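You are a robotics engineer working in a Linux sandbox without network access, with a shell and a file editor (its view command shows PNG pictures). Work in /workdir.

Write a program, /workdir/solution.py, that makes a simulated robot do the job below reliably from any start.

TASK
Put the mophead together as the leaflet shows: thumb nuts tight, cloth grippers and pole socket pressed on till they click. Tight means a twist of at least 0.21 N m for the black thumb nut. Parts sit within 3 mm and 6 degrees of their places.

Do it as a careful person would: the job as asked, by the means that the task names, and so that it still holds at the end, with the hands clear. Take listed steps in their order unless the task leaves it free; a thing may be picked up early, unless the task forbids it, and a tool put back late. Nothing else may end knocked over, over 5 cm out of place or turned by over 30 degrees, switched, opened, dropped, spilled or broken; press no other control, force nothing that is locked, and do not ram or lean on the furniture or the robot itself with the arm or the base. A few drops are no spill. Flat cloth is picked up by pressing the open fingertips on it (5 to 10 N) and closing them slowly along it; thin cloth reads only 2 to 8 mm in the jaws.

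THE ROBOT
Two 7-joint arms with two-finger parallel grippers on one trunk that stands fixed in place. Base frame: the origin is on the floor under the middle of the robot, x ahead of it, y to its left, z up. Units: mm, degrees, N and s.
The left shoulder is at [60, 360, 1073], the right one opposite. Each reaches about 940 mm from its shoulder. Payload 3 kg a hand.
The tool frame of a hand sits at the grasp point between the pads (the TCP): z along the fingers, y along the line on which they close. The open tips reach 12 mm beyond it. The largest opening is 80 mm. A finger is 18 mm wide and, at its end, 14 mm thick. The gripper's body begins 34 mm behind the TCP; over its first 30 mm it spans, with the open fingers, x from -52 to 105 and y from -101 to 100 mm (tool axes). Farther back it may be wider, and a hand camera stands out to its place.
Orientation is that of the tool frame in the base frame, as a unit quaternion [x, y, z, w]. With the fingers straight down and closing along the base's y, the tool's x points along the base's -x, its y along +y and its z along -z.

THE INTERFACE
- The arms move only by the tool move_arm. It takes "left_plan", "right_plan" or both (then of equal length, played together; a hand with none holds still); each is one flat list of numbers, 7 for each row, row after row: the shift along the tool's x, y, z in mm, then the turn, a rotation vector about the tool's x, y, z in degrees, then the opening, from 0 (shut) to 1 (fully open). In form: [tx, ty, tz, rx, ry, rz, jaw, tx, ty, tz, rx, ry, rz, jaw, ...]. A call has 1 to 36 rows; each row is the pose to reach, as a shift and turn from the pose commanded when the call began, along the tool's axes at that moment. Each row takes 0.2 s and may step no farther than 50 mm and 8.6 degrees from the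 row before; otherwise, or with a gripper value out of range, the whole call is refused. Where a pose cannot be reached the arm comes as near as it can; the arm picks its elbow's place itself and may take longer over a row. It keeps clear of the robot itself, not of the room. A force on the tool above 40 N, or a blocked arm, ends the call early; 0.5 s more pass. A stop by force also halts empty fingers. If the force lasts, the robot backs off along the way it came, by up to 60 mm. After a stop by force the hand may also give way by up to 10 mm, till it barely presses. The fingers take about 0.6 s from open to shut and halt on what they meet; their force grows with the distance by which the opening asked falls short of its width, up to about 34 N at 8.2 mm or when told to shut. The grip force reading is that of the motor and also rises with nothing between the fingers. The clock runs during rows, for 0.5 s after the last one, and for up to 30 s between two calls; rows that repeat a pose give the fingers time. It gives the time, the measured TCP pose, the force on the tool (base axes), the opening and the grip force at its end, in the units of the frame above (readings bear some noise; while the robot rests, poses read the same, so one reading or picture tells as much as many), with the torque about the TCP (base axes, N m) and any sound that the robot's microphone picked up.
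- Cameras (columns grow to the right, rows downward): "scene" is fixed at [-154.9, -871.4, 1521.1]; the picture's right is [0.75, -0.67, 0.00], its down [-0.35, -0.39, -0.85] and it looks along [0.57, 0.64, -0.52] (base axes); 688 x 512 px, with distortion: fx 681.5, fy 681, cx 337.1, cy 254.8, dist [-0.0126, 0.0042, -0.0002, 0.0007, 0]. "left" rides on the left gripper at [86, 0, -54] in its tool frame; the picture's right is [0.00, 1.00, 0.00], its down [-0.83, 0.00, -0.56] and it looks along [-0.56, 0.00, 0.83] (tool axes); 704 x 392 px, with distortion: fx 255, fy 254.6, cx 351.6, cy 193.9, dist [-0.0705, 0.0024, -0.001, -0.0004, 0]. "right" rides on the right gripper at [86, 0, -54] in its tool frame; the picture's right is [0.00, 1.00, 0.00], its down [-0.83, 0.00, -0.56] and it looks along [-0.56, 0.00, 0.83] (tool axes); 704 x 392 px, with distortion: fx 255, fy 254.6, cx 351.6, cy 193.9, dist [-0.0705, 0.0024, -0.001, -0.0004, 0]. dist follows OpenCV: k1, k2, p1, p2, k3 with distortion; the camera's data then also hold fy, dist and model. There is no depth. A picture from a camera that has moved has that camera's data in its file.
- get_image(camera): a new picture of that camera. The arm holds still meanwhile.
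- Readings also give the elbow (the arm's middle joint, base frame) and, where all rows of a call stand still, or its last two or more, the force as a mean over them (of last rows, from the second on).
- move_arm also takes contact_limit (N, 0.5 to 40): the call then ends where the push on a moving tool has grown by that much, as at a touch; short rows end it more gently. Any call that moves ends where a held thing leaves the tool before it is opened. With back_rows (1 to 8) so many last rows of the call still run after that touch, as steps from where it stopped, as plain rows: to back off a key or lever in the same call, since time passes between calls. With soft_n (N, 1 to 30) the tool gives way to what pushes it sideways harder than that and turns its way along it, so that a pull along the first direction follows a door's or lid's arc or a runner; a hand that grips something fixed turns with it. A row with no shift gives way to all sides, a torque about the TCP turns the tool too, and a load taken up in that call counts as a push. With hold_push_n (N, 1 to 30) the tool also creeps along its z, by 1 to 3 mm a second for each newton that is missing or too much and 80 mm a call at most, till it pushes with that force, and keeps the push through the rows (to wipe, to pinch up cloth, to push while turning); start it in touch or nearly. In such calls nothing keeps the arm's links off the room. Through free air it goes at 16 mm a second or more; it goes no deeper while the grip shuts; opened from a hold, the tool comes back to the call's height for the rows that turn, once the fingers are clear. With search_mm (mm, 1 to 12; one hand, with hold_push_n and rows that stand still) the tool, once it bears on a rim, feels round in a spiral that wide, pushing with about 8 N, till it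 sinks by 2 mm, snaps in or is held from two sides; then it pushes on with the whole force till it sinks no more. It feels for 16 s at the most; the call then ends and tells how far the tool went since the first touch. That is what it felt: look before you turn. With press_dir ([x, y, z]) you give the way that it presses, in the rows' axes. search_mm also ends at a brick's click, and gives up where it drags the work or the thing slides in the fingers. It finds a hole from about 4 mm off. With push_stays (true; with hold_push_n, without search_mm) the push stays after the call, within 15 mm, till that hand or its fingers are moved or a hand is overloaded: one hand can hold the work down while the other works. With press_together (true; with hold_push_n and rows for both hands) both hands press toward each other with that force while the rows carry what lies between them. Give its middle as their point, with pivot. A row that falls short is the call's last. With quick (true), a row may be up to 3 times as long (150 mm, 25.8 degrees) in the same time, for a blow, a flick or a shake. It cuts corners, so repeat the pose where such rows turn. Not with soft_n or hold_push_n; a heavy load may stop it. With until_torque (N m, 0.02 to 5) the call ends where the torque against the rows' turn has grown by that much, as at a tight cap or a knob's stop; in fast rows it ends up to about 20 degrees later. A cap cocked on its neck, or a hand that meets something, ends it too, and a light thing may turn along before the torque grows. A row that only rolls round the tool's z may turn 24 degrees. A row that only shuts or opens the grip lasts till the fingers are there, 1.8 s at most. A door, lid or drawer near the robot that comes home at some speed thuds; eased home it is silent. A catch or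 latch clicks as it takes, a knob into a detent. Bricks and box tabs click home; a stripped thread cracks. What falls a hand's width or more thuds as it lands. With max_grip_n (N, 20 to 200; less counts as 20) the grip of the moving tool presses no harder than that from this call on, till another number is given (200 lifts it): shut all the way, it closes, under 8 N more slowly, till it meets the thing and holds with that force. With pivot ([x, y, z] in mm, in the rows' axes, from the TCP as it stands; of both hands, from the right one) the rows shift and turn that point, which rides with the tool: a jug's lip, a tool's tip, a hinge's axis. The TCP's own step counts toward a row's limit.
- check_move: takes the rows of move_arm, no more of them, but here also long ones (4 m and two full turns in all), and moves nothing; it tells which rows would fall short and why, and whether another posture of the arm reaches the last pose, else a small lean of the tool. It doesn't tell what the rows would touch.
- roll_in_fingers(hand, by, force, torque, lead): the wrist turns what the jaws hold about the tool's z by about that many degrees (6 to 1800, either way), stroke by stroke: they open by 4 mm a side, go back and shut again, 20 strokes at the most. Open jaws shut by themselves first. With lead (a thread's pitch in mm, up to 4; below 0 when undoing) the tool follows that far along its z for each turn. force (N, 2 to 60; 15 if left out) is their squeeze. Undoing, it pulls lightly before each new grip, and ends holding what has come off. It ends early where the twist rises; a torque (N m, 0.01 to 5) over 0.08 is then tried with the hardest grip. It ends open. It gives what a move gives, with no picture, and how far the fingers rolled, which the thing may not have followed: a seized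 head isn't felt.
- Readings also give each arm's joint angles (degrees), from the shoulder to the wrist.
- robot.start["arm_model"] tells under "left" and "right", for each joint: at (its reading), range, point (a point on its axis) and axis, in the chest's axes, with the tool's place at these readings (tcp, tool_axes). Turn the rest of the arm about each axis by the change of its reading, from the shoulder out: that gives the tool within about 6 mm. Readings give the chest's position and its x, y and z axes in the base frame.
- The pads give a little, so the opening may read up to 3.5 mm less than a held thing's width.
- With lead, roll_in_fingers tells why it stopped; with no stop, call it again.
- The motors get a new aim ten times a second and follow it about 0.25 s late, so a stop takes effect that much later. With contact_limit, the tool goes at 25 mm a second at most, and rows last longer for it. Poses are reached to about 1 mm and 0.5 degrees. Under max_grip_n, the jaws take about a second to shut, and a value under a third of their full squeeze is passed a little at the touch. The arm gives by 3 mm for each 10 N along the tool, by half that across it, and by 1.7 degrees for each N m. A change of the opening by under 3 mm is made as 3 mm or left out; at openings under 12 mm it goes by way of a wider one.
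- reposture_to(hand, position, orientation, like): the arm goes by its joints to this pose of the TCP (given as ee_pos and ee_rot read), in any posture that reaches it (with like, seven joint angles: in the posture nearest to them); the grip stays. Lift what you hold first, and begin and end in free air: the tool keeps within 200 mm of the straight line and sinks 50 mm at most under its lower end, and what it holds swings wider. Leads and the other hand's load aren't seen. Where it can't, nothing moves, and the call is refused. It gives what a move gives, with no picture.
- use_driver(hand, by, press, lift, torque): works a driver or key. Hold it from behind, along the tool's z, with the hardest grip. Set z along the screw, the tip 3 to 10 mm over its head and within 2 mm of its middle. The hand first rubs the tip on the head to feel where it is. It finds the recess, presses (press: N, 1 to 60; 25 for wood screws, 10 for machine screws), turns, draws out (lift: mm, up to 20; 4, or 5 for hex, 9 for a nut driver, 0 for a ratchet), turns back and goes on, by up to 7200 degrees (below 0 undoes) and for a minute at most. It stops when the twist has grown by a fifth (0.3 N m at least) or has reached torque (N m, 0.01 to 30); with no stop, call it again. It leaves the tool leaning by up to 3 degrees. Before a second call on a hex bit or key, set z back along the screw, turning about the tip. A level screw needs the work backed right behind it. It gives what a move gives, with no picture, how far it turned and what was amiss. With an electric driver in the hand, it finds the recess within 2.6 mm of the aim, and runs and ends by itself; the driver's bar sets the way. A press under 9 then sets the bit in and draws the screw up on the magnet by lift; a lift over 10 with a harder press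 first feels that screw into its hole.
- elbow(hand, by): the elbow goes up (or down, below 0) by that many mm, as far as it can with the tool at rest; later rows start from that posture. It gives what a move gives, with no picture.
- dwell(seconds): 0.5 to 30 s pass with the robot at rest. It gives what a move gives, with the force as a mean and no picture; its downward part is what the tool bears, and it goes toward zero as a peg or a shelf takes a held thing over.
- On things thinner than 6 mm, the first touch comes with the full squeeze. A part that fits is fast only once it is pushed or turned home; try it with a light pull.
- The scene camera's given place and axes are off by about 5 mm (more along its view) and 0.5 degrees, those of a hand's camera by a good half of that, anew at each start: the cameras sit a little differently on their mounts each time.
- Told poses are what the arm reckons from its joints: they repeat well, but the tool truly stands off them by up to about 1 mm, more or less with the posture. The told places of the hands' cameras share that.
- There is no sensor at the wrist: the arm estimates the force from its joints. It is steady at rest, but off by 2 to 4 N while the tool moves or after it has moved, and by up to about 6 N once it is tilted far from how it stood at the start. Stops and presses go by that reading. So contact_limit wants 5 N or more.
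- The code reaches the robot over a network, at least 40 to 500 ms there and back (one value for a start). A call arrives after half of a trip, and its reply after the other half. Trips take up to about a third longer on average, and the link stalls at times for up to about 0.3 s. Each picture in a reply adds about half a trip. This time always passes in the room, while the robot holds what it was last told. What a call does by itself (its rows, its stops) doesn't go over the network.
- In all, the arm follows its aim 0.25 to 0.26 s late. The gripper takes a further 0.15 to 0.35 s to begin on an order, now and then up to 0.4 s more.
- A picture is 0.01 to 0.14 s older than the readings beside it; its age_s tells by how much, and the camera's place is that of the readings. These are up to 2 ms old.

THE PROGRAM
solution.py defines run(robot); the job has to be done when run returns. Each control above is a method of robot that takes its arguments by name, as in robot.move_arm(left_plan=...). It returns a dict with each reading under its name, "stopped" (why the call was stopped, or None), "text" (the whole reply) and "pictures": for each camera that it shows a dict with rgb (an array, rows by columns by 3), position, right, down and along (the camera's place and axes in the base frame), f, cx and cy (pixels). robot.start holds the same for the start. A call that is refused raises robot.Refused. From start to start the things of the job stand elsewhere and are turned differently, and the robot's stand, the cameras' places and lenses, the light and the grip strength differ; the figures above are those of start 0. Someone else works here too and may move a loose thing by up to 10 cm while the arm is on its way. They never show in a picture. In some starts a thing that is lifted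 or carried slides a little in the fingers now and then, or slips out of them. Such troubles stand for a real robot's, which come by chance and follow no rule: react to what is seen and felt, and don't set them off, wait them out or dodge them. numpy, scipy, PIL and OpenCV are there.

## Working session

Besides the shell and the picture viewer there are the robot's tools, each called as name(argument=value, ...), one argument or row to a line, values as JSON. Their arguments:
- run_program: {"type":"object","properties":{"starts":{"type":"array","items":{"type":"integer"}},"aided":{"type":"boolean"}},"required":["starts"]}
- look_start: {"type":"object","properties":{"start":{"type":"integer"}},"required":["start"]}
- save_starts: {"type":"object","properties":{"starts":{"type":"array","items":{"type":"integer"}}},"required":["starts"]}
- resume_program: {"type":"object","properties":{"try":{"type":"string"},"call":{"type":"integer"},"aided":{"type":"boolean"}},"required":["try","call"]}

Start 0 reads:
time: 0.0
left_ee_pos: [495.3, 202.7, 1042.5]
left_ee_rot: [-0.001, 1.0, 0.0, 0.0]
left_ft_force: [0.0, 0.0, 0.0]
left_moment: [0.0, 0.0, 0.0]
left_width: 80.1
left_grip_force: 0.0
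left_joint angles: [13.5, -12.6, 6.2, 137.0, 1.6, 55.5, 18.7]
left_elbow: [68.9, 349.0, 1399.0]
right_ee_pos: [573.3, -335.8, 1011.0]
right_ee_rot: [0.0, 1.0, 0.0, 0.0]
right_ft_force: [0.0, 0.0, 0.0]
right_moment: [0.0, 0.0, 0.0]
right_width: 80.1
right_grip_force: 0.0
right_joint angles: [1.3, -1.6, 1.4, 129.9, 0.1, 51.7, 2.6]
right_elbow: [134.0, -356.1, 1391.0]
chest position: [-0.1, 0.1, 1073.0]
chest axes: [[1.0, 0.0004, 0.0], [-0.0004, 1.0, 0.0], [0.0, 0.0, 1.0]]
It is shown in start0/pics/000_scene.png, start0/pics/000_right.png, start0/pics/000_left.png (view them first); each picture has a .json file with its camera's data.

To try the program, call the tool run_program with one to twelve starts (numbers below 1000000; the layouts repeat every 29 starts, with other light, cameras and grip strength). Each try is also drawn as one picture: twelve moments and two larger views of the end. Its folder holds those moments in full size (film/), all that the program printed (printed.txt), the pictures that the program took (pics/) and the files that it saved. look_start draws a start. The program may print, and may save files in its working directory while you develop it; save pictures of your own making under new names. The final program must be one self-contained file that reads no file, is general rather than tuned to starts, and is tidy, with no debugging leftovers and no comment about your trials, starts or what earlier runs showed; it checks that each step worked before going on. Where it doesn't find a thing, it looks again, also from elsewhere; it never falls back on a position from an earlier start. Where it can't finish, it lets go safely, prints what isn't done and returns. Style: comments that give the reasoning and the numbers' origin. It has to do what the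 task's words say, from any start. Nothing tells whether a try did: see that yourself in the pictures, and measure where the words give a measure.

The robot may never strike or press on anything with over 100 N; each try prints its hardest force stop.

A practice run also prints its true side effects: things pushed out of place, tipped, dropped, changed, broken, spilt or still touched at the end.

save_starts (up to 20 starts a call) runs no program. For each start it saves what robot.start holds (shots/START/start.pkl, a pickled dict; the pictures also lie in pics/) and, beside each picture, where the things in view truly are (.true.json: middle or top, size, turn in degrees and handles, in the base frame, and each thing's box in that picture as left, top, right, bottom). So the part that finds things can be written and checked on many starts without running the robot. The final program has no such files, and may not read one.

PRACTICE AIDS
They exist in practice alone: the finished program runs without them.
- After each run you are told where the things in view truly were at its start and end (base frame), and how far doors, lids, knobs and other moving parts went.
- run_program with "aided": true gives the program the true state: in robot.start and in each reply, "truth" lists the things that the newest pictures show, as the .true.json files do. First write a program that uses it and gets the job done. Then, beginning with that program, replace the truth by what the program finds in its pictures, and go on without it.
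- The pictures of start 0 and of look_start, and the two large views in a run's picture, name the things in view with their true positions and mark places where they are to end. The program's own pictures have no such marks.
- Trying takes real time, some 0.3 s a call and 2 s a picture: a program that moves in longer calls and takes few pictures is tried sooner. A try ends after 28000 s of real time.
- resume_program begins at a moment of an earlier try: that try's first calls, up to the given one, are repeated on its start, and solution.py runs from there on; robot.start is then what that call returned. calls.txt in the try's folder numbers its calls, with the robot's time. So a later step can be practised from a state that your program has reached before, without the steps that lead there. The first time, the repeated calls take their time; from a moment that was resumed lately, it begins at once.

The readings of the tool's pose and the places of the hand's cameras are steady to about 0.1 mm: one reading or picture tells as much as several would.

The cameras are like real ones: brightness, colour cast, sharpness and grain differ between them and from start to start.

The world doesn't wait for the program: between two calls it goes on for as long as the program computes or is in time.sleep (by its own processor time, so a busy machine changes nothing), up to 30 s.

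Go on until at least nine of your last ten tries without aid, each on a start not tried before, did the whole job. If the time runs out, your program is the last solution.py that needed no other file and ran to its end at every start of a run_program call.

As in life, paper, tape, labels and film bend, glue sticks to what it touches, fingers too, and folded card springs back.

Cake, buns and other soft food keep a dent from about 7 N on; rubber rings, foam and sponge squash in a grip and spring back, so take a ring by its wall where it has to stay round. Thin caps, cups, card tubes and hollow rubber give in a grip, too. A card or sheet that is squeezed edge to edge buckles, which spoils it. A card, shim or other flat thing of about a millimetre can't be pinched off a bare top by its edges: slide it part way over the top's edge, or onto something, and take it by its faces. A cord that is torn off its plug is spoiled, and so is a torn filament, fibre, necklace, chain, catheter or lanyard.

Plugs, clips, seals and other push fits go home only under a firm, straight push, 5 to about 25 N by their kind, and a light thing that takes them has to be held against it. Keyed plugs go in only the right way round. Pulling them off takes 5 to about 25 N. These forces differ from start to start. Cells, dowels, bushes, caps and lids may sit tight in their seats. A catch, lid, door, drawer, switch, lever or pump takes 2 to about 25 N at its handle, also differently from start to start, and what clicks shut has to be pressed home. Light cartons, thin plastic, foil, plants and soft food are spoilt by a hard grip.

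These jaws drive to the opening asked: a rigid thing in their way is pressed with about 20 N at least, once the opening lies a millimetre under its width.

```bash
cd /workdir; ls -laR . | head -50; cat start0/pics/*.json; nproc; free -g
```

```text
.:
total 16
drwxr-xr-x  4 agent agent 4096 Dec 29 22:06 .
drwxr-xr-x 22 root  root  4096 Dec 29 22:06 ..
drwxr-xr-x  2 agent agent 4096 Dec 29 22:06 pics
drwxr-xr-x  3 agent agent 4096 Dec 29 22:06 start0

./pics:
total 8
drwxr-xr-x 2 agent agent 4096 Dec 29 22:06 .
drwxr-xr-x 4 agent agent 4096 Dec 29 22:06 ..

./start0:
total 12
drwxr-xr-x 3 agent agent 4096 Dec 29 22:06 .
drwxr-xr-x 4 agent agent 4096 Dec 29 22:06 ..
drwxr-xr-x 2 agent agent 4096 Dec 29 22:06 pics

./start0/pics:
total 1248
drwxr-xr-x 2 agent agent   4096 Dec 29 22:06 .
drwxr-xr-x 3 agent agent   4096 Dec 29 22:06 ..
-rw-r--r-- 1 agent agent    271 Jan  1  1970 000_left.json
-rw-r--r-- 1 agent agent 411601 Jan  1  1970 000_left.png
-rw-r--r-- 1 agent agent    271 Jan  1  1970 000_right.json
-rw-r--r-- 1 agent agent 385804 Jan  1  1970 000_right.png
-rw-r--r-- 1 agent agent    275 Jan  1  1970 000_scene.json
-rw-r--r-- 1 agent agent 451340 Jan  1  1970 000_scene.png
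{"position": [409.5, 202.5, 1097.3], "right": [-0.0001, 1.0, 0.002], "down": [0.8268, -0.0011, 0.5624], "along": [0.5624, 0.0017, -0.8268], "f": 255.0, "cx": 351.6, "cy": 193.9, "fy": 254.6, "dist": [-0.0705, 0.0024, -0.001, -0.0004, 0], "model": "radial", "age_s": 0.02}{"position": [486.7, -336.0, 1063.7], "right": [0.0001, 1.0, 0.0016], "down": [0.8264, -0.0009, 0.563], "along": [0.563, 0.0013, -0.8264], "f": 255.0, "cx": 351.6, "cy": 193.9, "fy": 254.6, "dist": [-0.0705, 0.0024, -0.001, -0.0004, 0], "model": "radial", "age_s": 0.027}{"position": [-154.9, -871.4, 1521.1], "right": [0.7465, -0.6654, 0.0], "down": [-0.3476, -0.39, -0.8527], "along": [0.5673, 0.6365, -0.5225], "f": 681.5, "cx": 337.1, "cy": 254.8, "fy": 681.0, "dist": [-0.0126, 0.0042, -0.0002, 0.0007, 0], "model": "radial", "age_s": 0.024}2
               total        used        free      shared  buff/cache   available
Mem:               3           0           3           0           0           3
Swap:              0           0           0
```

View /workdir/start0/pics/000_scene.png

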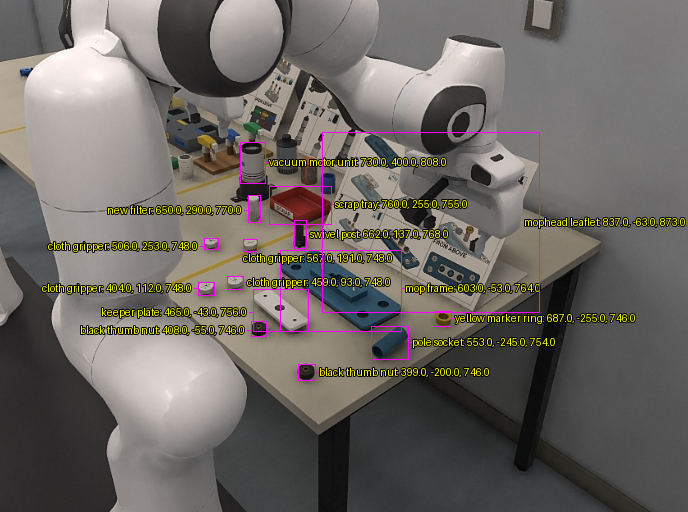

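View /workdir/start0/pics/000_right.png

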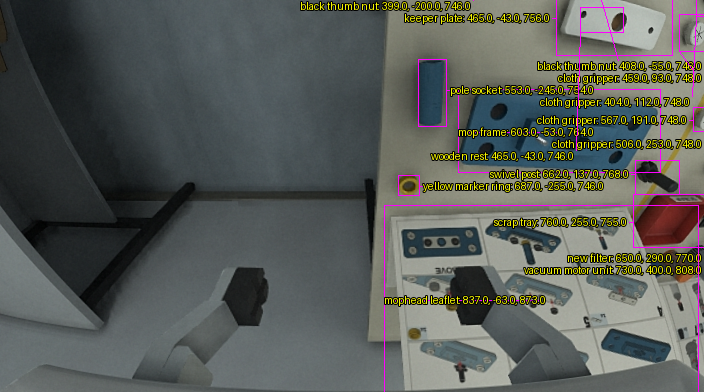

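View /workdir/start0/pics/000_left.png

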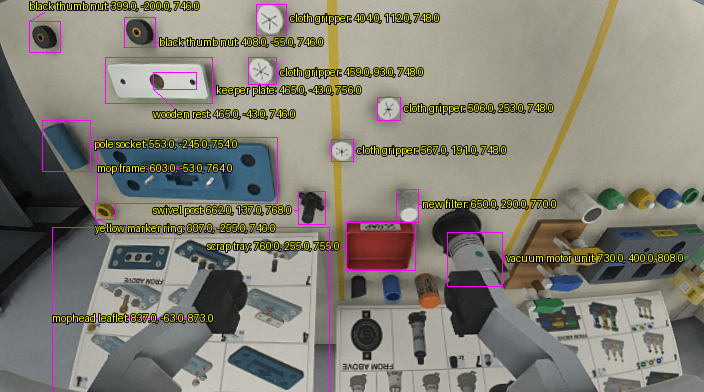

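save_starts(
  starts=[0,1,2,3,4,5,6,7,8,9,10,11,12,13,14],
)

```text
shots/0: start.pkl, pics/000_scene.true.json, pics/000_right.true.json, pics/000_left.true.json
shots/1: start.pkl, pics/000_scene.true.json, pics/000_right.true.json, pics/000_left.true.json
shots/2: start.pkl, pics/000_scene.true.json, pics/000_right.true.json, pics/000_left.true.json
shots/3: start.pkl, pics/000_scene.true.json, pics/000_right.true.json, pics/000_left.true.json
shots/4: start.pkl, pics/000_scene.true.json, pics/000_right.true.json, pics/000_left.true.json
shots/5: start.pkl, pics/000_scene.true.json, pics/000_right.true.json, pics/000_left.true.json
shots/6: start.pkl, pics/000_scene.true.json, pics/000_right.true.json, pics/000_left.true.json
shots/7: start.pkl, pics/000_scene.true.json, pics/000_right.true.json, pics/000_left.true.json
shots/8: start.pkl, pics/000_scene.true.json, pics/000_right.true.json, pics/000_left.true.json
shots/9: start.pkl, pics/000_scene.true.json, pics/000_right.true.json, pics/000_left.true.json
shots/10: start.pkl, pics/000_scene.true.json, pics/000_right.true.json, pics/000_left.true.json
shots/11: start.pkl, pics/000_scene.true.json, pics/000_right.true.json, pics/000_left.true.json
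shots/12: start.pkl, pics/000_scene.true.json, pics/000_right.true.json, pics/000_left.true.json
shots/13: start.pkl, pics/000_scene.true.json, pics/000_right.true.json, pics/000_left.true.json
shots/14: start.pkl, pics/000_scene.true.json, pics/000_right.true.json, pics/000_left.true.json
```

```bash
cd /workdir; ls -R shots | head -40; cat shots/0/pics/*left*.true.json; python3 -c "
import pickle
d=pickle.load(open('shots/0/start.pkl','rb'))
for k,v in d.items():
    if k!='pictures': print(k,repr(v))
for k,v in d['pictures'].items(): print(k,{a:b for a,b in v.items() if a!='rgb'})
"; python3 -V; pip list 2>/dev/null
```

```text
shots:
0
1
10
11
12
13
14
2
3
4
5
6
7
8
9

shots/0:
pics
start.pkl

shots/0/pics:
000_left.json
000_left.png
000_left.true.json
000_right.json
000_right.png
000_right.true.json
000_scene.json
000_scene.png
000_scene.true.json

shots/1:
pics
start.pkl

shots/1/pics:
000_left.json
000_left.png
000_left.true.json
{"time_s": 0.0, "things": [{"name": "mop frame", "centre": [603.0, -53.0, 764.0], "size": [270.0, 100.0, 48.0], "yaw": -92.0, "tilt": 0, "foot_top_z": [740.0, 788.0], "box": [97, 137, 277, 203]}, {"name": "swivel post", "centre": [662.0, 137.0, 768.0], "size": [49.0, 26.0, 56.0], "yaw": -131.0, "tilt": 0, "foot_top_z": [740.0, 796.0], "box": [298, 191, 325, 224]}, {"name": "keeper plate", "centre": [465.0, -43.0, 756.0], "size": [128.0, 42.0, 8.0], "yaw": -93.0, "tilt": 0, "foot_top_z": [752.0, 760.0], "box": [105, 57, 212, 103]}, {"name": "yellow marker ring", "centre": [687.0, -255.0, 746.0], "size": [30.0, 30.0, 12.0], "yaw": -149.0, "tilt": 0, "foot_top_z": [740.0, 752.0], "box": [95, 203, 115, 219]}, {"name": "pole socket", "centre": [553.0, -245.0, 754.0], "size": [28.0, 28.0, 70.0], "yaw": -173.0, "tilt": 90, "foot_top_z": [740.0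, 768.0], "box": [42, 120, 90, 171]}, {"name": "black thumb nut", "centre": [408.0, -55.0, 746.0], "size": [28.0, 28.0, 12.0], "yaw": -4.0, "tilt": 0, "foot_top_z": [740.0, 752.0], "box": [124, 17, 155, 47]}, {"name": "black thumb nut", "centre": [399.0, -200.0, 746.0], "size": [28.0, 28.0, 12.0], "yaw": 49.0, "tilt": 0, "foot_top_z": [740.0, 752.0], "box": [29, 21, 60, 52]}, {"name": "cloth gripper", "centre": [567.0, 191.0, 748.0], "size": [30.0, 30.0, 16.0], "yaw": -66.0, "tilt": 0, "foot_top_z": [740.0, 756.0], "box": [331, 139, 353, 161]}, {"name": "cloth gripper", "centre": [459.0, 93.0, 748.0], "size": [30.0, 30.0, 16.0], "yaw": -115.0, "tilt": 0, "foot_top_z": [740.0, 756.0], "box": [248, 57, 276, 84]}, {"name": "cloth gripper", "centre": [506.0, 253.0, 748.0], "size": [30.0, 30.0, 16.0], "yaw": -97.0, "tilt": 0, "foot_top_z": [740.0, 756.0], "box": [377, 97, 400, 120]}, {"name": "cloth gripper", "centre": [404.0, 112.0, 748.0], "size": [30.0, 30.0, 16.0], "yaw": -9.0, "tilt": 0, "foot_top_z": [740.0, 756.0], "box": [256, 4, 286, 35]}, {"name": "new filter", "centre": [650.0, 290.0, 770.0], "size": [26.0, 26.0, 60.0], "yaw": -90.0, "tilt": 0, "foot_top_z": [740.0, 800.0], "box": [396, 189, 418, 222]}, {"name": "wooden rest", "centre": [465.0, -43.0, 746.0], "size": [100.0, 24.0, 12.0], "yaw": -93.0, "tilt": 0, "foot_top_z": [740.0, 752.0], "box": [153, 72, 196, 89]}, {"name": "vacuum motor unit", "centre": [730.0, 400.0, 808.0], "size": [56.0, 56.0, 121.0], "yaw": -90.0, "tilt": 0, "foot_top_z": [748.0, 869.0], "box": [447, 232, 502, 286]}, {"name": "scrap tray", "centre": [760.0, 255.0, 755.0], "size": [120.0, 100.0, 30.0], "yaw": -90.0, "tilt": 0, "foot_top_z": [740.0, 770.0], "box": [346, 222, 415, 270]}, {"name": "mophead leaflet", "centre": [837.0, -63.0, 873.0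], "size": [420.0, 193.0, 265.0], "yaw": -88.0, "tilt": 0, "foot_top_z": [740.0, 1005.0], "box": [52, 227, 329, 415]}]}stopped None
text 'time: 0.0\nleft_ee_pos: [495.3, 202.7, 1042.5]\nleft_ee_rot: [-0.001, 1.0, 0.0, 0.0]\nleft_ft_force: [0.0, 0.0, 0.0]\nleft_moment: [0.0, 0.0, 0.0]\nleft_width: 80.1\nleft_grip_force: 0.0\nleft_joint angles: [13.5, -12.6, 6.2, 137.0, 1.6, 55.5, 18.7]\nleft_elbow: [68.9, 349.0, 1399.0]\nright_ee_pos: [573.3, -335.8, 1011.0]\nright_ee_rot: [0.0, 1.0, 0.0, 0.0]\nright_ft_force: [0.0, 0.0, 0.0]\nright_moment: [0.0, 0.0, 0.0]\nright_width: 80.1\nright_grip_force: 0.0\nright_joint angles: [1.3, -1.6, 1.4, 129.9, 0.1, 51.7, 2.6]\nright_elbow: [134.0, -356.1, 1391.0]\nchest position: [-0.1, 0.1, 1073.0]\nchest axes: [[1.0, 0.0004, 0.0], [-0.0004, 1.0, 0.0], [0.0, 0.0, 1.0]]'
time 0.0
left_ee_pos [495.3, 202.7, 1042.5]
left_ee_rot [-0.001, 1.0, 0.0, 0.0]
left_ft_force [0.0, 0.0, 0.0]
left_moment [0.0, 0.0, 0.0]
left_width 80.1
left_grip_force 0.0
left_joint angles [13.5, -12.6, 6.2, 137.0, 1.6, 55.5, 18.7]
left_elbow [68.9, 349.0, 1399.0]
right_ee_pos [573.3, -335.8, 1011.0]
right_ee_rot [0.0, 1.0, 0.0, 0.0]
right_ft_force [0.0, 0.0, 0.0]
right_moment [0.0, 0.0, 0.0]
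right_width 80.1
right_grip_force 0.0
right_joint angles [1.3, -1.6, 1.4, 129.9, 0.1, 51.7, 2.6]
right_elbow [134.0, -356.1, 1391.0]
chest position [-0.1, 0.1, 1073.0]
chest axes [[1.0, 0.0004, 0.0], [-0.0004, 1.0, 0.0], [0.0, 0.0, 1.0]]
arm_model {'left': {'at': [13.46, -12.58, 6.24, 137.03, 1.63, 55.55, 18.68], 'range': [[-164.0, 164.0], [-99.0, 99.0], [-164.0, 164.0], [6.0, 174.0], [-164.0, 164.0], [-33.0, 179.0], [-209.0, 119.0]], 'point': [[60.0, 360.0, 0.0], [60.0, 360.0, 0.0], [-6.9, 376.0, 308.4], [68.8, 348.7, 326.3], [412.2, 230.5, 176.7], [412.2, 230.5, 176.7], [495.5, 202.5, 69.6]], 'axis': [[0.0, 0.0, -1.0], [0.2327, 0.9725, 0.0], [0.2118, -0.0507, -0.976], [0.3345, 0.9421, 0.0237], [-0.781, 0.263, 0.5665], [0.3193, 0.9476, 0.0002], [0.0008, -0.0005, 1.0]], 'slides': [False, False, False, False, False, False, False], 'tcp': [495.4, 202.5, -30.4], 'tool_axes': [[-1.0, -0.0009, 0.0008], [-0.0009, 1.0, 0.0005], [-0.0008, 0.0005, -1.0]]}, 'right': {'at': [1.27, -1.63, 1.39, 129.94, 0.07, 51.71, 2.58], 'range': [[-164.0, 164.0], [-99.0, 99.0], [-164.0, 164.0], [6.0, 174.0], [-164.0, 164.0], [-33.0, 179.0], [-209.0, 119.0]], 'point': [[60.0, -360.0, 0.0], [60.0, -360.0, 0.0], [51.0, -360.2, 315.9], [133.4, -356.4, 318.2], [485.5, -340.2, 144.9], [485.5, -340.2, 144.9], [573.3, -336.2, 37.9]], 'axis': [[0.0, 0.0, 1.0], [-0.0221, 0.9998, 0.0], [-0.0284, -0.0006, 0.9996], [-0.0463, 0.9989, -0.0007], [0.7838, 0.0359, -0.62], [-0.0455, 0.999, 0.0003], [-0.0004, 0.0002, -1.0]], 'slides': [False, False, False, False, False, False, False], 'tcp': [573.3, -336.1, -62.1], 'tool_axes': [[-1.0, -0.0005, 0.0004], [-0.0005, 1.0, 0.0002], [-0.0004, 0.0002, -1.0]]}}
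scene {'position': array([-154.9, -871.4, 1521.1]), 'right': array([ 0.7465, -0.6654,  0.    ]), 'down': array([-0.3476, -0.39  , -0.8527]), 'along': array([ 0.5673,  0.6365, -0.5225]), 'f': 681.5, 'cx': 337.1, 'cy': 254.8, 'fy': 681.0, 'dist': array([-0.0126,  0.0042, -0.0002,  0.0007,  0.    ]), 'model': 'radial', 'age_s': 0.024}
right {'position': array([ 486.7, -336. , 1063.7]), 'right': array([1.0e-04, 1.0e+00, 1.6e-03]), 'down': array([ 0.8264, -0.0009,  0.563 ]), 'along': array([ 0.563 ,  0.0013, -0.8264]), 'f': 255.0, 'cx': 351.6, 'cy': 193.9, 'fy': 254.6, 'dist': array([-0.0705,  0.0024, -0.001 , -0.0004,  0.    ]), 'model': 'radial', 'age_s': 0.027}
left {'position': array([ 409.5,  202.5, 1097.3]), 'right': array([-1.e-04,  1.e+00,  2.e-03]), 'down': array([ 0.8268, -0.0011,  0.5624]), 'along': array([ 0.5624,  0.0017, -0.8268]), 'f': 255.0, 'cx': 351.6, 'cy': 193.9, 'fy': 254.6, 'dist': array([-0.0705,  0.0024, -0.001 , -0.0004,  0.    ]), 'model': 'radial', 'age_s': 0.02}
Python 3.13.15
```

save_starts(
  starts=[15,16,17,18,19,20,21,22,23,24,25,26,27,28],
)

```text
shots/15: start.pkl, pics/000_scene.true.json, pics/000_right.true.json, pics/000_left.true.json
shots/16: start.pkl, pics/000_scene.true.json, pics/000_right.true.json, pics/000_left.true.json
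shots/17: start.pkl, pics/000_scene.true.json, pics/000_right.true.json, pics/000_left.true.json
shots/18: start.pkl, pics/000_scene.true.json, pics/000_right.true.json, pics/000_left.true.json
shots/19: start.pkl, pics/000_scene.true.json, pics/000_right.true.json, pics/000_left.true.json
shots/20: start.pkl, pics/000_scene.true.json, pics/000_right.true.json, pics/000_left.true.json
shots/21: start.pkl, pics/000_scene.true.json, pics/000_right.true.json, pics/000_left.true.json
shots/22: start.pkl, pics/000_scene.true.json, pics/000_right.true.json, pics/000_left.true.json
shots/23: start.pkl, pics/000_scene.true.json, pics/000_right.true.json, pics/000_left.true.json
shots/24: start.pkl, pics/000_scene.true.json, pics/000_right.true.json, pics/000_left.true.json
shots/25: start.pkl, pics/000_scene.true.json, pics/000_right.true.json, pics/000_left.true.json
shots/26: start.pkl, pics/000_scene.true.json, pics/000_right.true.json, pics/000_left.true.json
shots/27: start.pkl, pics/000_scene.true.json, pics/000_right.true.json, pics/000_left.true.json
shots/28: start.pkl, pics/000_scene.true.json, pics/000_right.true.json, pics/000_left.true.json
```

```bash
cd /workdir; python3 -c "
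import cv2,scipy,numpy,PIL;print(cv2.__version__,scipy.__version__,numpy.__version__,PIL.__version__)
import json,glob,pickle
for s in range(29):
    T={}
    for c in ['scene','left','right']:
        for t in json.load(open(f'shots/{s}/pics/000_{c}.true.json'))['things']:
            T[(t['name'],tuple(t['centre']))]=t
    d=pickle.load(open(f'shots/{s}/start.pkl','rb'))
    print('==',s,d['left_ee_pos'],d['right_ee_pos'],d['chest position'],d['pictures']['scene']['position'])
    if s<6:
      for k in sorted(T):
        t=T[k];print('  ',t['name'],t['centre'],t['size'],t['yaw'],t['tilt'],t['foot_top_z'],{a:b for a,b in t.items() if a not in('name','centre','size','yaw','tilt','foot_top_z','box')})
"; python3 -c "import matplotlib" ; python3 -c "import torch"; python3 -c "import sklearn"; python3 -c "import numba"; which gcc g++
```

```text
4.12.0 1.16.1 2.3.5 12.3.0
== 0 [495.3, 202.7, 1042.5] [573.3, -335.8, 1011.0] [-0.1, 0.1, 1073.0] [-154.9 -871.4 1521.1]
   black thumb nut [399.0, -200.0, 746.0] [28.0, 28.0, 12.0] 49.0 0 [740.0, 752.0] {}
   black thumb nut [408.0, -55.0, 746.0] [28.0, 28.0, 12.0] -4.0 0 [740.0, 752.0] {}
   cloth gripper [404.0, 112.0, 748.0] [30.0, 30.0, 16.0] -9.0 0 [740.0, 756.0] {}
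   cloth gripper [459.0, 93.0, 748.0] [30.0, 30.0, 16.0] -115.0 0 [740.0, 756.0] {}
   cloth gripper [506.0, 253.0, 748.0] [30.0, 30.0, 16.0] -97.0 0 [740.0, 756.0] {}
   cloth gripper [567.0, 191.0, 748.0] [30.0, 30.0, 16.0] -66.0 0 [740.0, 756.0] {}
   keeper plate [465.0, -43.0, 756.0] [128.0, 42.0, 8.0] -93.0 0 [752.0, 760.0] {}
   mop frame [603.0, -53.0, 764.0] [270.0, 100.0, 48.0] -92.0 0 [740.0, 788.0] {}
   mophead leaflet [837.0, -63.0, 873.0] [420.0, 193.0, 265.0] -88.0 0 [740.0, 1005.0] {}
   new filter [650.0, 290.0, 770.0] [26.0, 26.0, 60.0] -90.0 0 [740.0, 800.0] {}
   pole socket [553.0, -245.0, 754.0] [28.0, 28.0, 70.0] -173.0 90 [740.0, 768.0] {}
   scrap tray [760.0, 255.0, 755.0] [120.0, 100.0, 30.0] -90.0 0 [740.0, 770.0] {}
   swivel post [662.0, 137.0, 768.0] [49.0, 26.0, 56.0] -131.0 0 [740.0, 796.0] {}
   vacuum motor unit [730.0, 400.0, 808.0] [56.0, 56.0, 121.0] -90.0 0 [748.0, 869.0] {}
   wooden rest [465.0, -43.0, 746.0] [100.0, 24.0, 12.0] -93.0 0 [740.0, 752.0] {}
   yellow marker ring [687.0, -255.0, 746.0] [30.0, 30.0, 12.0] -149.0 0 [740.0, 752.0] {}
== 1 [409.7, 323.6, 1015.4] [521.4, -137.6, 1049.3] [-0.0, -0.0, 1073.0] [  75.2  -40.5 1701.6]
   black thumb nut [276.0, 142.0, 746.0] [28.0, 28.0, 12.0] 90.0 0 [740.0, 752.0] {}
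   black thumb nut [359.0, -28.0, 746.0] [28.0, 28.0, 12.0] 118.0 0 [740.0, 752.0] {}
   cloth gripper [293.0, -126.0, 748.0] [30.0, 30.0, 16.0] -12.0 0 [740.0, 756.0] {}
   cloth gripper [484.0, 337.0, 748.0] [30.0, 30.0, 16.0] 62.0 0 [740.0, 756.0] {}
   cloth gripper [580.0, -28.0, 748.0] [30.0, 30.0, 16.0] -84.0 0 [740.0, 756.0] {}
   cloth gripper [596.0, 251.0, 748.0] [30.0, 30.0, 16.0] 77.0 0 [740.0, 756.0] {}
   keeper plate [370.0, 102.0, 756.0] [128.0, 42.0, 8.0] -91.0 0 [752.0, 760.0] {}
   mop frame [483.0, 62.0, 764.0] [270.0, 100.0, 48.0] -91.0 0 [740.0, 788.0] {}
   mophead leaflet [744.0, 65.0, 873.0] [420.0, 193.0, 265.0] -89.0 0 [740.0, 1005.0] {}
   new filter [550.0, 390.0, 770.0] [26.0, 26.0, 60.0] -90.0 0 [740.0, 800.0] {}
   pole socket [589.0, 54.0, 754.0] [28.0, 28.0, 70.0] -35.0 90 [740.0, 768.0] {}
   scrap tray [660.0, 355.0, 755.0] [120.0, 100.0, 30.0] -90.0 0 [740.0, 770.0] {}
   swivel post [384.0, 273.0, 768.0] [49.0, 26.0, 56.0] -180.0 0 [740.0, 796.0] {}
   vacuum motor unit [630.0, 500.0, 808.0] [56.0, 56.0, 121.0] -90.0 0 [748.0, 869.0] {}
   wooden rest [370.0, 102.0, 746.0] [100.0, 24.0, 12.0] -91.0 0 [740.0, 752.0] {}
   yellow marker ring [443.0, -141.0, 746.0] [30.0, 30.0, 12.0] 48.0 0 [740.0, 752.0] {}
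== 2 [547.9, 385.5, 1066.0] [680.7, -137.1, 993.9] [0.1, 0.1, 1073.0] [  10.7  694.7 1413.1]
   black thumb nut [330.0, -112.0, 746.0] [28.0, 28.0, 12.0] 120.0 0 [740.0, 752.0] {}
   black thumb nut [399.0, 269.0, 746.0] [28.0, 28.0, 12.0] -119.0 0 [740.0, 752.0] {}
   cloth gripper [343.0, 197.0, 748.0] [30.0, 30.0, 16.0] 39.0 0 [740.0, 756.0] {}
   cloth gripper [510.0, -75.0, 748.0] [30.0, 30.0, 16.0] 133.0 0 [740.0, 756.0] {}
   cloth gripper [578.0, 350.0, 748.0] [30.0, 30.0, 16.0] 28.0 0 [740.0, 756.0] {}
   cloth gripper [648.0, 243.0, 748.0] [30.0, 30.0, 16.0] -67.0 0 [740.0, 756.0] {}
   crevice nozzle [830.0, 370.0, 762.0] [32.0, 32.0, 45.0] -90.0 0 [740.0, 785.0] {}
   keeper plate [410.0, 102.0, 756.0] [128.0, 42.0, 8.0] -96.0 0 [752.0, 760.0] {}
   mop frame [524.0, 119.0, 764.0] [270.0, 100.0, 48.0] -93.0 0 [740.0, 788.0] {}
   mophead leaflet [802.0, 82.0, 873.0] [420.0, 193.0, 265.0] -91.0 0 [740.0, 1005.0] {}
   new filter [600.0, 440.0, 770.0] [26.0, 26.0, 60.0] -90.0 0 [740.0, 800.0] {}
   pole socket [333.0, 36.0, 754.0] [28.0, 28.0, 70.0] -101.0 90 [740.0, 768.0] {}
   scrap tray [710.0, 405.0, 755.0] [120.0, 100.0, 30.0] -90.0 0 [740.0, 770.0] {}
   swivel post [527.0, 361.0, 768.0] [49.0, 26.0, 56.0] 91.0 0 [740.0, 796.0] {}
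   vacuum motor unit [680.0, 550.0, 808.0] [56.0, 56.0, 121.0] -90.0 0 [748.0, 869.0] {}
   yellow marker ring [364.0, -59.0, 746.0] [30.0, 30.0, 12.0] -105.0 0 [740.0, 752.0] {}
== 3 [657.1, 182.4, 980.3] [642.7, -271.5, 979.6] [0.0, 0.1, 1072.9] [ 109.3 -612.3 1316.6]
   black thumb nut [446.0, -205.0, 746.0] [28.0, 28.0, 12.0] -21.0 0 [740.0, 752.0] {}
   black thumb nut [609.0, 183.0, 746.0] [28.0, 28.0, 12.0] -99.0 0 [740.0, 752.0] {}
   cloth gripper [384.0, -80.0, 748.0] [30.0, 30.0, 16.0] -149.0 0 [740.0, 756.0] {}
   cloth gripper [391.0, 84.0, 748.0] [30.0, 30.0, 16.0] 97.0 0 [740.0, 756.0] {}
   cloth gripper [518.0, -184.0, 748.0] [30.0, 30.0, 16.0] 35.0 0 [740.0, 756.0] {}
   cloth gripper [520.0, 221.0, 748.0] [30.0, 30.0, 16.0] 171.0 0 [740.0, 756.0] {}
   crevice nozzle [880.0, 270.0, 762.0] [32.0, 32.0, 45.0] -90.0 0 [740.0, 785.0] {}
   keeper plate [479.0, -18.0, 756.0] [128.0, 42.0, 8.0] -90.0 0 [752.0, 760.0] {}
   mop frame [590.0, 5.0, 764.0] [270.0, 100.0, 48.0] -90.0 0 [740.0, 788.0] {}
   mophead leaflet [844.0, 11.0, 873.0] [420.0, 193.0, 265.0] -90.0 0 [740.0, 1005.0] {}
   new filter [650.0, 340.0, 770.0] [26.0, 26.0, 60.0] -90.0 0 [740.0, 800.0] {}
   pole socket [695.0, -23.0, 754.0] [28.0, 28.0, 70.0] -38.0 90 [740.0, 768.0] {}
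   scrap tray [760.0, 305.0, 755.0] [120.0, 100.0, 30.0] -90.0 0 [740.0, 770.0] {}
   swivel post [683.0, 176.0, 768.0] [49.0, 26.0, 56.0] 98.0 0 [740.0, 796.0] {}
   vacuum motor unit [730.0, 450.0, 808.0] [56.0, 56.0, 121.0] -90.0 0 [748.0, 869.0] {}
   yellow marker ring [497.0, -128.0, 746.0] [30.0, 30.0, 12.0] -80.0 0 [740.0, 752.0] {}
== 4 [516.7, 196.5, 1076.3] [637.3, -213.0, 1069.5] [-0.1, -0.0, 1073.0] [ 164.6  740.7 1434.6]
   black thumb nut [337.0, -91.0, 746.0] [28.0, 28.0, 12.0] -9.0 0 [740.0, 752.0] {}
   black thumb nut [430.0, 256.0, 746.0] [28.0, 28.0, 12.0] 126.0 0 [740.0, 752.0] {}
   cloth gripper [328.0, -1.0, 748.0] [30.0, 30.0, 16.0] -124.0 0 [740.0, 756.0] {}
   cloth gripper [430.0, 356.0, 748.0] [30.0, 30.0, 16.0] 26.0 0 [740.0, 756.0] {}
   cloth gripper [529.0, 214.0, 748.0] [30.0, 30.0, 16.0] 120.0 0 [740.0, 756.0] {}
   cloth gripper [629.0, 230.0, 748.0] [30.0, 30.0, 16.0] -143.0 0 [740.0, 756.0] {}
   keeper plate [400.0, 38.0, 756.0] [128.0, 42.0, 8.0] -88.0 0 [752.0, 760.0] {}
   mop frame [558.0, 35.0, 764.0] [270.0, 100.0, 48.0] 97.0 0 [740.0, 788.0] {}
   mophead leaflet [778.0, 30.0, 873.0] [420.0, 193.0, 265.0] -90.0 0 [740.0, 1005.0] {}
   new filter [600.0, 390.0, 770.0] [26.0, 26.0, 60.0] -90.0 0 [740.0, 800.0] {}
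   pole socket [573.0, -158.0, 754.0] [28.0, 28.0, 70.0] -79.0 90 [740.0, 768.0] {}
   scrap tray [710.0, 355.0, 755.0] [120.0, 100.0, 30.0] -90.0 0 [740.0, 770.0] {}
   swivel post [331.0, 240.0, 768.0] [49.0, 26.0, 56.0] 94.0 0 [740.0, 796.0] {}
   vacuum motor unit [680.0, 500.0, 808.0] [56.0, 56.0, 121.0] -90.0 0 [748.0, 869.0] {}
   wooden rest [400.0, 38.0, 746.0] [100.0, 24.0, 12.0] -88.0 0 [740.0, 752.0] {}
   yellow marker ring [409.0, -97.0, 746.0] [30.0, 30.0, 12.0] 11.0 0 [740.0, 752.0] {}
== 5 [638.8, 123.4, 1026.0] [468.6, -318.9, 1087.5] [-0.1, -0.0, 1073.1] [  -8.4 -595.1 1431.3]
   black thumb nut [334.0, 32.0, 746.0] [28.0, 28.0, 12.0] 6.0 0 [740.0, 752.0] {}
   black thumb nut [427.0, 5.0, 746.0] [28.0, 28.0, 12.0] 104.0 0 [740.0, 752.0] {}
   cloth gripper [337.0, -203.0, 748.0] [30.0, 30.0, 16.0] -92.0 0 [740.0, 756.0] {}
   cloth gripper [395.0, 189.0, 748.0] [30.0, 30.0, 16.0] 95.0 0 [740.0, 756.0] {}
   cloth gripper [591.0, 116.0, 748.0] [30.0, 30.0, 16.0] -18.0 0 [740.0, 756.0] {}
   cloth gripper [631.0, 19.0, 748.0] [30.0, 30.0, 16.0] 130.0 0 [740.0, 756.0] {}
   crevice nozzle [830.0, 170.0, 762.0] [32.0, 32.0, 45.0] -90.0 0 [740.0, 785.0] {}
   foam sleeve [830.0, 240.0, 762.0] [36.0, 36.0, 44.0] -90.0 0 [740.0, 784.0] {}
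   keeper plate [416.0, -119.0, 756.0] [128.0, 42.0, 8.0] -98.0 0 [752.0, 760.0] {}
   mop frame [530.0, -65.0, 764.0] [270.0, 100.0, 48.0] -84.0 0 [740.0, 788.0] {}
   new filter [600.0, 240.0, 770.0] [26.0, 26.0, 60.0] -90.0 0 [740.0, 800.0] {}
   pole socket [458.0, -301.0, 754.0] [28.0, 28.0, 70.0] -153.0 90 [740.0, 768.0] {}
   scrap tray [710.0, 205.0, 755.0] [120.0, 100.0, 30.0] -90.0 0 [740.0, 770.0] {}
   swivel post [528.0, 208.0, 768.0] [49.0, 26.0, 56.0] -44.0 0 [740.0, 796.0] {}
   vacuum motor unit [680.0, 350.0, 808.0] [56.0, 56.0, 121.0] -90.0 0 [748.0, 869.0] {}
   yellow marker ring [331.0, -115.0, 746.0] [30.0, 30.0, 12.0] -34.0 0 [740.0, 752.0] {}
== 6 [525.4, 179.7, 1083.2] [586.7, -285.5, 999.4] [-0.0, 0.1, 1073.1] [ 125.7 -578.4 1376.9]
== 7 [620.5, 239.5, 1047.5] [591.0, -253.8, 1014.2] [0.1, 0.1, 1073.1] [ 396.6    7.4 1758.3]
== 8 [578.1, 172.3, 1000.0] [614.6, -280.7, 1079.9] [0.0, -0.0, 1073.0] [  62.5 -922.9 1622.4]
== 9 [478.5, 80.3, 1031.7] [488.4, -349.8, 1030.2] [0.0, -0.0, 1073.0] [ 260.6  -82.2 1731.6]
== 10 [552.7, 241.4, 1036.1] [487.2, -268.4, 1050.0] [-0.0, -0.0, 1072.8] [ 232.7  -12.  1732.3]
== 11 [619.5, 41.3, 1064.2] [514.2, -318.7, 1027.6] [-0.1, -0.1, 1073.0] [ 174.1 -784.5 1310. ]
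== 12 [497.1, 199.2, 1035.4] [615.2, -284.6, 1003.4] [-0.1, 0.0, 1073.0] [ 144.4 -591.  1374. ]
== 13 [527.8, 37.3, 1013.3] [546.6, -414.7, 1021.1] [0.1, 0.1, 1073.1] [ 115.8 -733.  1410.5]
== 14 [569.7, 256.4, 1024.8] [614.5, -317.6, 1047.3] [-0.0, -0.2, 1072.9] [ 146.2  667.3 1393.1]
== 15 [563.8, 239.0, 1073.8] [450.5, -290.2, 1082.4] [-0.1, -0.2, 1073.2] [ 254.1  -10.4 1714.9]
== 16 [473.7, 218.3, 1056.5] [630.7, -222.8, 1010.0] [0.0, -0.2, 1073.1] [ 105.7 -557.6 1416.5]
== 17 [505.8, 283.2, 1037.9] [601.5, -172.3, 1007.0] [-0.1, 0.2, 1073.0] [ 287.9   56.6 1712.8]
== 18 [431.2, 284.2, 980.5] [525.0, -149.9, 1044.5] [0.1, 0.1, 1073.0] [ 193.5  -13.  1691.3]
== 19 [537.9, 287.3, 1041.8] [548.4, -171.6, 983.4] [0.0, 0.0, 1073.1] [ 163.9  700.7 1375.3]
== 20 [509.1, 178.2, 1059.6] [616.4, -284.9, 1061.6] [0.1, -0.0, 1073.2] [ 334.6  591.4 1460.9]
== 21 [523.7, 246.7, 990.3] [469.7, -262.3, 1082.6] [0.2, -0.1, 1073.1] [ 131.4   84.2 1670.1]
== 22 [515.9, 134.7, 1022.9] [599.5, -332.7, 1070.9] [0.0, 0.1, 1073.2] [ 154.7 -738.2 1393.1]
== 23 [498.6, 321.0, 1014.1] [566.6, -235.3, 981.0] [-0.1, -0.0, 1073.0] [  28.1  596.  1422.4]
== 24 [577.0, 378.5, 1036.6] [524.2, -86.4, 1028.9] [0.1, -0.1, 1073.1] [  50.2  656.8 1432. ]
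== 25 [584.6, 187.7, 985.4] [484.3, -288.1, 979.5] [-0.0, -0.2, 1073.1] [ 125.   -61.2 2063.3]
== 26 [593.7, 350.3, 1001.8] [539.1, -124.5, 1024.8] [0.0, 0.0, 1073.1] [  62.2  676.5 1437.3]
== 27 [647.9, 137.3, 1002.6] [532.7, -304.5, 1038.6] [-0.0, 0.1, 1073.1] [ 348.3 -125.5 1708.6]
== 28 [408.9, 33.5, 1089.0] [402.1, -346.1, 1072.6] [0.0, -0.1, 1073.0] [ 180.2 -991.1 1602.6]Traceback (most recent call last):
  File "<string>", line 1, in <module>
    import matplotlib
ModuleNotFoundError: No module named 'matplotlib'
Traceback (most recent call last):
  File "<string>", line 1, in <module>
    import torch
ModuleNotFoundError: No module named 'torch'
Traceback (most recent call last):
  File "<string>", line 1, in <module>
    import sklearn
ModuleNotFoundError: No module named 'sklearn'
Traceback (most recent call last):
  File "<string>", line 1, in <module>
    import numba
ModuleNotFoundError: No module named 'numba'
which: no gcc in (/usr/local/sbin:/usr/local/bin:/usr/sbin:/usr/bin:/sbin:/bin)
which: no g++ in (/usr/local/sbin:/usr/local/bin:/usr/sbin:/usr/bin:/sbin:/bin)
```

```bash
mkdir -p /workdir/dev; cd /workdir; cat > dev/lib0.py <<'EOF'
import numpy as np, cv2, pickle
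from scipy.spatial.transform import Rotation as Rot
def down(yaw=0.0, pitch=0.0):
    R0=np.diag([-1.,1,-1])
    return Rot.from_euler('z',yaw,degrees=True).as_matrix()@Rot.from_euler('y',-pitch,degrees=True).as_matrix()@R0
class Bot:
    def __init__(s,robot):
        s.r=robot; s.last=robot.start; s.jaw={h:min(1,robot.start[h+'_width']/80) for h in('left','right')}
    def pose(s,h):
        return np.array(s.last[h+'_ee_pos'],float),Rot.from_quat(s.last[h+'_ee_rot']).as_matrix()
    def go(s,h,p=None,R=None,jaw=None,step=45,astep=8,hold=0,**kw):
        p0,R0=s.pose(h)
        p=p0 if p is None else np.array(p,float); R=R0 if R is None else R
        if jaw is not None: s.jaw[h]=jaw
        d=R0.T@(p-p0); rv=Rot.from_matrix(R0.T@R).as_rotvec(degrees=True)
        n=int(max(1,np.ceil(np.linalg.norm(d)/step),np.ceil(np.linalg.norm(rv)/astep)))
        rows=[]
        for i in list(range(1,n+1))+[n]*hold: rows+=list(d*i/n)+list(rv*i/n)+[s.jaw[h]]
        s.last=s.r.move_arm(**{h+'_plan':[float(x) for x in rows]},**kw)
        return s.last
    def pic(s,cam):
        return s.r.get_image(camera=cam)
EOF
cat dev/lib0.py > solution.py; cat >> solution.py <<'EOF'
def run(robot):
    b=Bot(robot)
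    T={t['name']:t for t in robot.start['truth']}
    print(robot.start['truth'][:2])
    L=np.array(T['mophead leaflet']['centre'])
    n=np.array([-0.81,0,0.59]); up=np.array([0.59,0,0.81])
    R=down(0,22)
    r=b.go('right',[500,-200,1050],R)
    print(r['text']); print(r.keys(), r['pictures'].keys())
    for u,v,d in [(0,0,260),(-130,70,150),(0,70,150),(130,70,150),(130,-30,150),(0,-30,150),(-130,-30,150),(-130,-90,150),(0,-90,150),(130,-90,150)]:
        cam=L+n*d+up*(v+20)+np.array([0,u,0])
        p=cam-R@np.array([86,0,-54.])
        r=b.go('right',p,R)
        print(p,r['right_ee_pos'],r['stopped'])
        r=b.pic('right')
    print(r.keys(), r['text'])
EOF
```

```text
(no output)
```

run_program(
  starts=[0],
  aided=true,
)

```text
start 0: the program ran to its end; ended at 18 s after 21 calls; force stops 0; side effects: none; picture: runs/003_start0/film.png
truly, at the start (base frame, mm): mop frame middle [603.0, -53.0, 764.0], turned -92.0 degrees; swivel post middle [662.0, 137.0, 768.0], turned -131.0 degrees; keeper plate middle [465.0, -43.0, 756.0], turned -93.0 degrees; yellow marker ring middle [687.0, -255.0, 746.0], turned -149.0 degrees; pole socket middle [553.0, -245.0, 754.0], turned -173.0 degrees; black thumb nut middle [408.0, -55.0, 746.0], turned -4.0 degrees; black thumb nut middle [399.0, -200.0, 746.0], turned 49.0 degrees; cloth gripper middle [567.0, 191.0, 748.0], turned -66.0 degrees; cloth gripper middle [459.0, 93.0, 748.0], turned -115.0 degrees; cloth gripper middle [506.0, 253.0, 748.0], turned -97.0 degrees; cloth gripper middle [404.0, 112.0, 748.0], turned -9.0 degrees; new filter middle [650.0, 290.0, 770.0], turned -90.0 degrees; wooden rest middle [465.0, -43.0, 746.0], turned -93.0 degrees; vacuum motor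 unit middle [730.0, 400.0, 808.0], turned -90.0 degrees; scrap tray middle [760.0, 255.0, 755.0], turned -90.0 degrees; mophead leaflet middle [837.0, -63.0, 873.0], turned -88.0 degrees
truly, at the end (base frame, mm): mop frame middle [603.0, -53.0, 764.0], turned -92.0 degrees; swivel post middle [662.0, 137.0, 768.0], turned -131.0 degrees; keeper plate middle [465.0, -43.0, 756.0], turned -93.0 degrees; yellow marker ring middle [687.0, -255.0, 746.0], turned -149.0 degrees; pole socket middle [553.0, -245.0, 754.0], turned -173.0 degrees; black thumb nut middle [408.0, -55.0, 746.0], turned -4.0 degrees; black thumb nut middle [399.0, -200.0, 746.0], turned 49.0 degrees; cloth gripper middle [567.0, 191.0, 748.0], turned -66.0 degrees; cloth gripper middle [459.0, 93.0, 748.0], turned -115.0 degrees; cloth gripper middle [506.0, 253.0, 748.0], turned -97.0 degrees; cloth gripper middle [404.0, 112.0, 748.0], turned -9.0 degrees; mophead leaflet middle [837.0, -63.0, 873.0], turned -88.0 degrees; crevice nozzle middle [880.0, 220.0, 762.0], turned -90.0 degrees; scrap tray middle [760.0, 255.0, 755.0], turned -90.0 degrees; foam sleeve middle [880.0, 290.0, 762.0], turned -90.0 degrees; new filter middle [650.0, 290.0, 770.0], turned -90.0 degrees
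truly, parts that move: light switch rocker turns from -7 (shut) to 7 (open) degrees: 7 at the start, 7 to 7 on the way, 7 at the end
[{'name': 'mop frame', 'centre': [603.0, -53.0, 764.0], 'size': [270.0, 100.0, 48.0], 'yaw': -92.0, 'tilt': 0, 'foot_top_z': [740.0, 788.0]}, {'name': 'swivel post', 'centre': [662.0, 137.0, 768.0], 'size': [49.0, 26.0, 56.0], 'yaw': -131.0, 'tilt': 0, 'foot_top_z': [740.0, 796.0]}]
time: 1.4
left_ee_pos: [495.5, 202.5, 1042.5]
left_ee_rot: [-0.001, 1.0, 0.0, -0.001]
left_ft_force: [-0.2, -0.3, 0.7]
left_moment: [0.07, -0.02, -0.06]
left_width: 80.1
left_grip_force: 0.1
left_joint angles: [13.4, -12.6, 6.2, 137.0, 1.6, 55.6, 18.7]
left_elbow: [68.9, 349.0, 1399.0]
right_ee_pos: [500.1, -200.7, 1049.6]
right_ee_rot: [0.001, 0.982, -0.001, 0.19]
right_ft_force: [2.9, -0.3, -1.1]
right_moment: [-0.14, 0.22, 0.03]
right_width: 80.1
right_grip_force: 0.0
right_joint angles: [6.5, -21.1, 14.9, 150.7, -5.5, 29.5, 25.9]
right_elbow: [18.0, -342.9, 1396.9]
right joints allow a turn about the tool's z of: [140.0, -270.0]
chest position: [0.1, 0.0, 1073.0]
chest axes: [[1.0, -0.0001, -0.0002], [0.0001, 1.0, 0.0001], [0.0002, -0.0001, 1.0]]
dict_keys(['stopped', 'text', 'time', 'left_ee_pos', 'left_ee_rot', 'left_ft_force', 'left_moment', 'left_width', 'left_grip_force', 'left_joint angles', 'left_elbow', 'right_ee_pos', 'right_ee_rot', 'right_ft_force', 'right_moment', 'right_width', 'right_grip_force', 'right_joint angles', 'right_elbow', "right joints allow a turn about the tool's z of", 'chest position', 'chest axes', 'truth', 'pictures']) dict_keys([])
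[ 738.16656754  -63.         1024.74823889] [737.6, -61.6, 1025.3] None
[ 868.56656754 -193.         1016.54823889] [869.4, -193.3, 1018.1] None
[ 868.56656754  -63.         1016.54823889] [867.6, -62.0, 1016.6] None
[ 868.56656754   67.         1016.54823889] [867.1, -45.6, 1015.8] None
[809.56656754  67.         935.54823889] [809.7, 66.3, 936.2] None
[809.56656754 -63.         935.54823889] [810.0, -63.3, 934.4] None
[ 809.56656754 -193.          935.54823889] [808.8, -191.4, 935.6] None
[ 774.16656754 -193.          886.94823889] [774.9, -193.7, 887.4] None
[774.16656754 -63.         886.94823889] [774.3, -64.1, 886.7] None
[774.16656754  67.         886.94823889] [773.6, 67.5, 888.0] None
dict_keys(['stopped', 'text', 'taken', 'truth', 'pictures']) taken
```

```bash
cd /workdir; ls runs/003_start0 runs/003_start0/*/; cat runs/003_start0/calls.txt | head; python3 -c "
import cv2,glob,numpy as np
f=sorted(glob.glob('runs/003_start0/pics/*right.png'))
print(f)
ims=[cv2.imread(x)[::-1,::-1] for x in f]
ims=ims[-10:]
cv2.imwrite('pics/a.png',np.vstack([np.hstack(ims[i:i+2]) for i in range(0,10,2)]))
cv2.imwrite('pics/b.png',cv2.resize(ims[0],None,fx=2.5,fy=2.5,interpolation=cv2.INTER_CUBIC))
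"
```

```text
runs/003_start0:
calls.txt
film
film.png
pics
printed.txt
solution.py

runs/003_start0/film/:
00_0s.png
01_0s.png
02_5s.png
03_5s.png
04_5s.png
05_10s.png
06_10s.png
07_16s.png
08_16s.png
09_16s.png
10_18s.png
11_18s.png

runs/003_start0/pics/:
000_left.json
000_left.png
000_right.json
000_right.png
000_scene.json
000_scene.png
003_right.json
003_right.png
006_right.json
006_right.png
008_right.json
008_right.png
010_right.json
010_right.png
012_right.json
012_right.png
015_right.json
015_right.png
017_right.json
017_right.png
019_right.json
019_right.png
022_right.json
022_right.png
024_right.json
024_right.png
1 1.4 s move_arm
2 3.5 s move_arm
3 3.6 s get_image
4 5.4 s move_arm
5 5.5 s get_image
6 7.0 s move_arm
7 7.1 s get_image
8 8.5 s move_arm
9 8.7 s get_image
10 10.2 s move_arm
['runs/003_start0/pics/000_right.png', 'runs/003_start0/pics/003_right.png', 'runs/003_start0/pics/006_right.png', 'runs/003_start0/pics/008_right.png', 'runs/003_start0/pics/010_right.png', 'runs/003_start0/pics/012_right.png', 'runs/003_start0/pics/015_right.png', 'runs/003_start0/pics/017_right.png', 'runs/003_start0/pics/019_right.png', 'runs/003_start0/pics/022_right.png', 'runs/003_start0/pics/024_right.png']
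```

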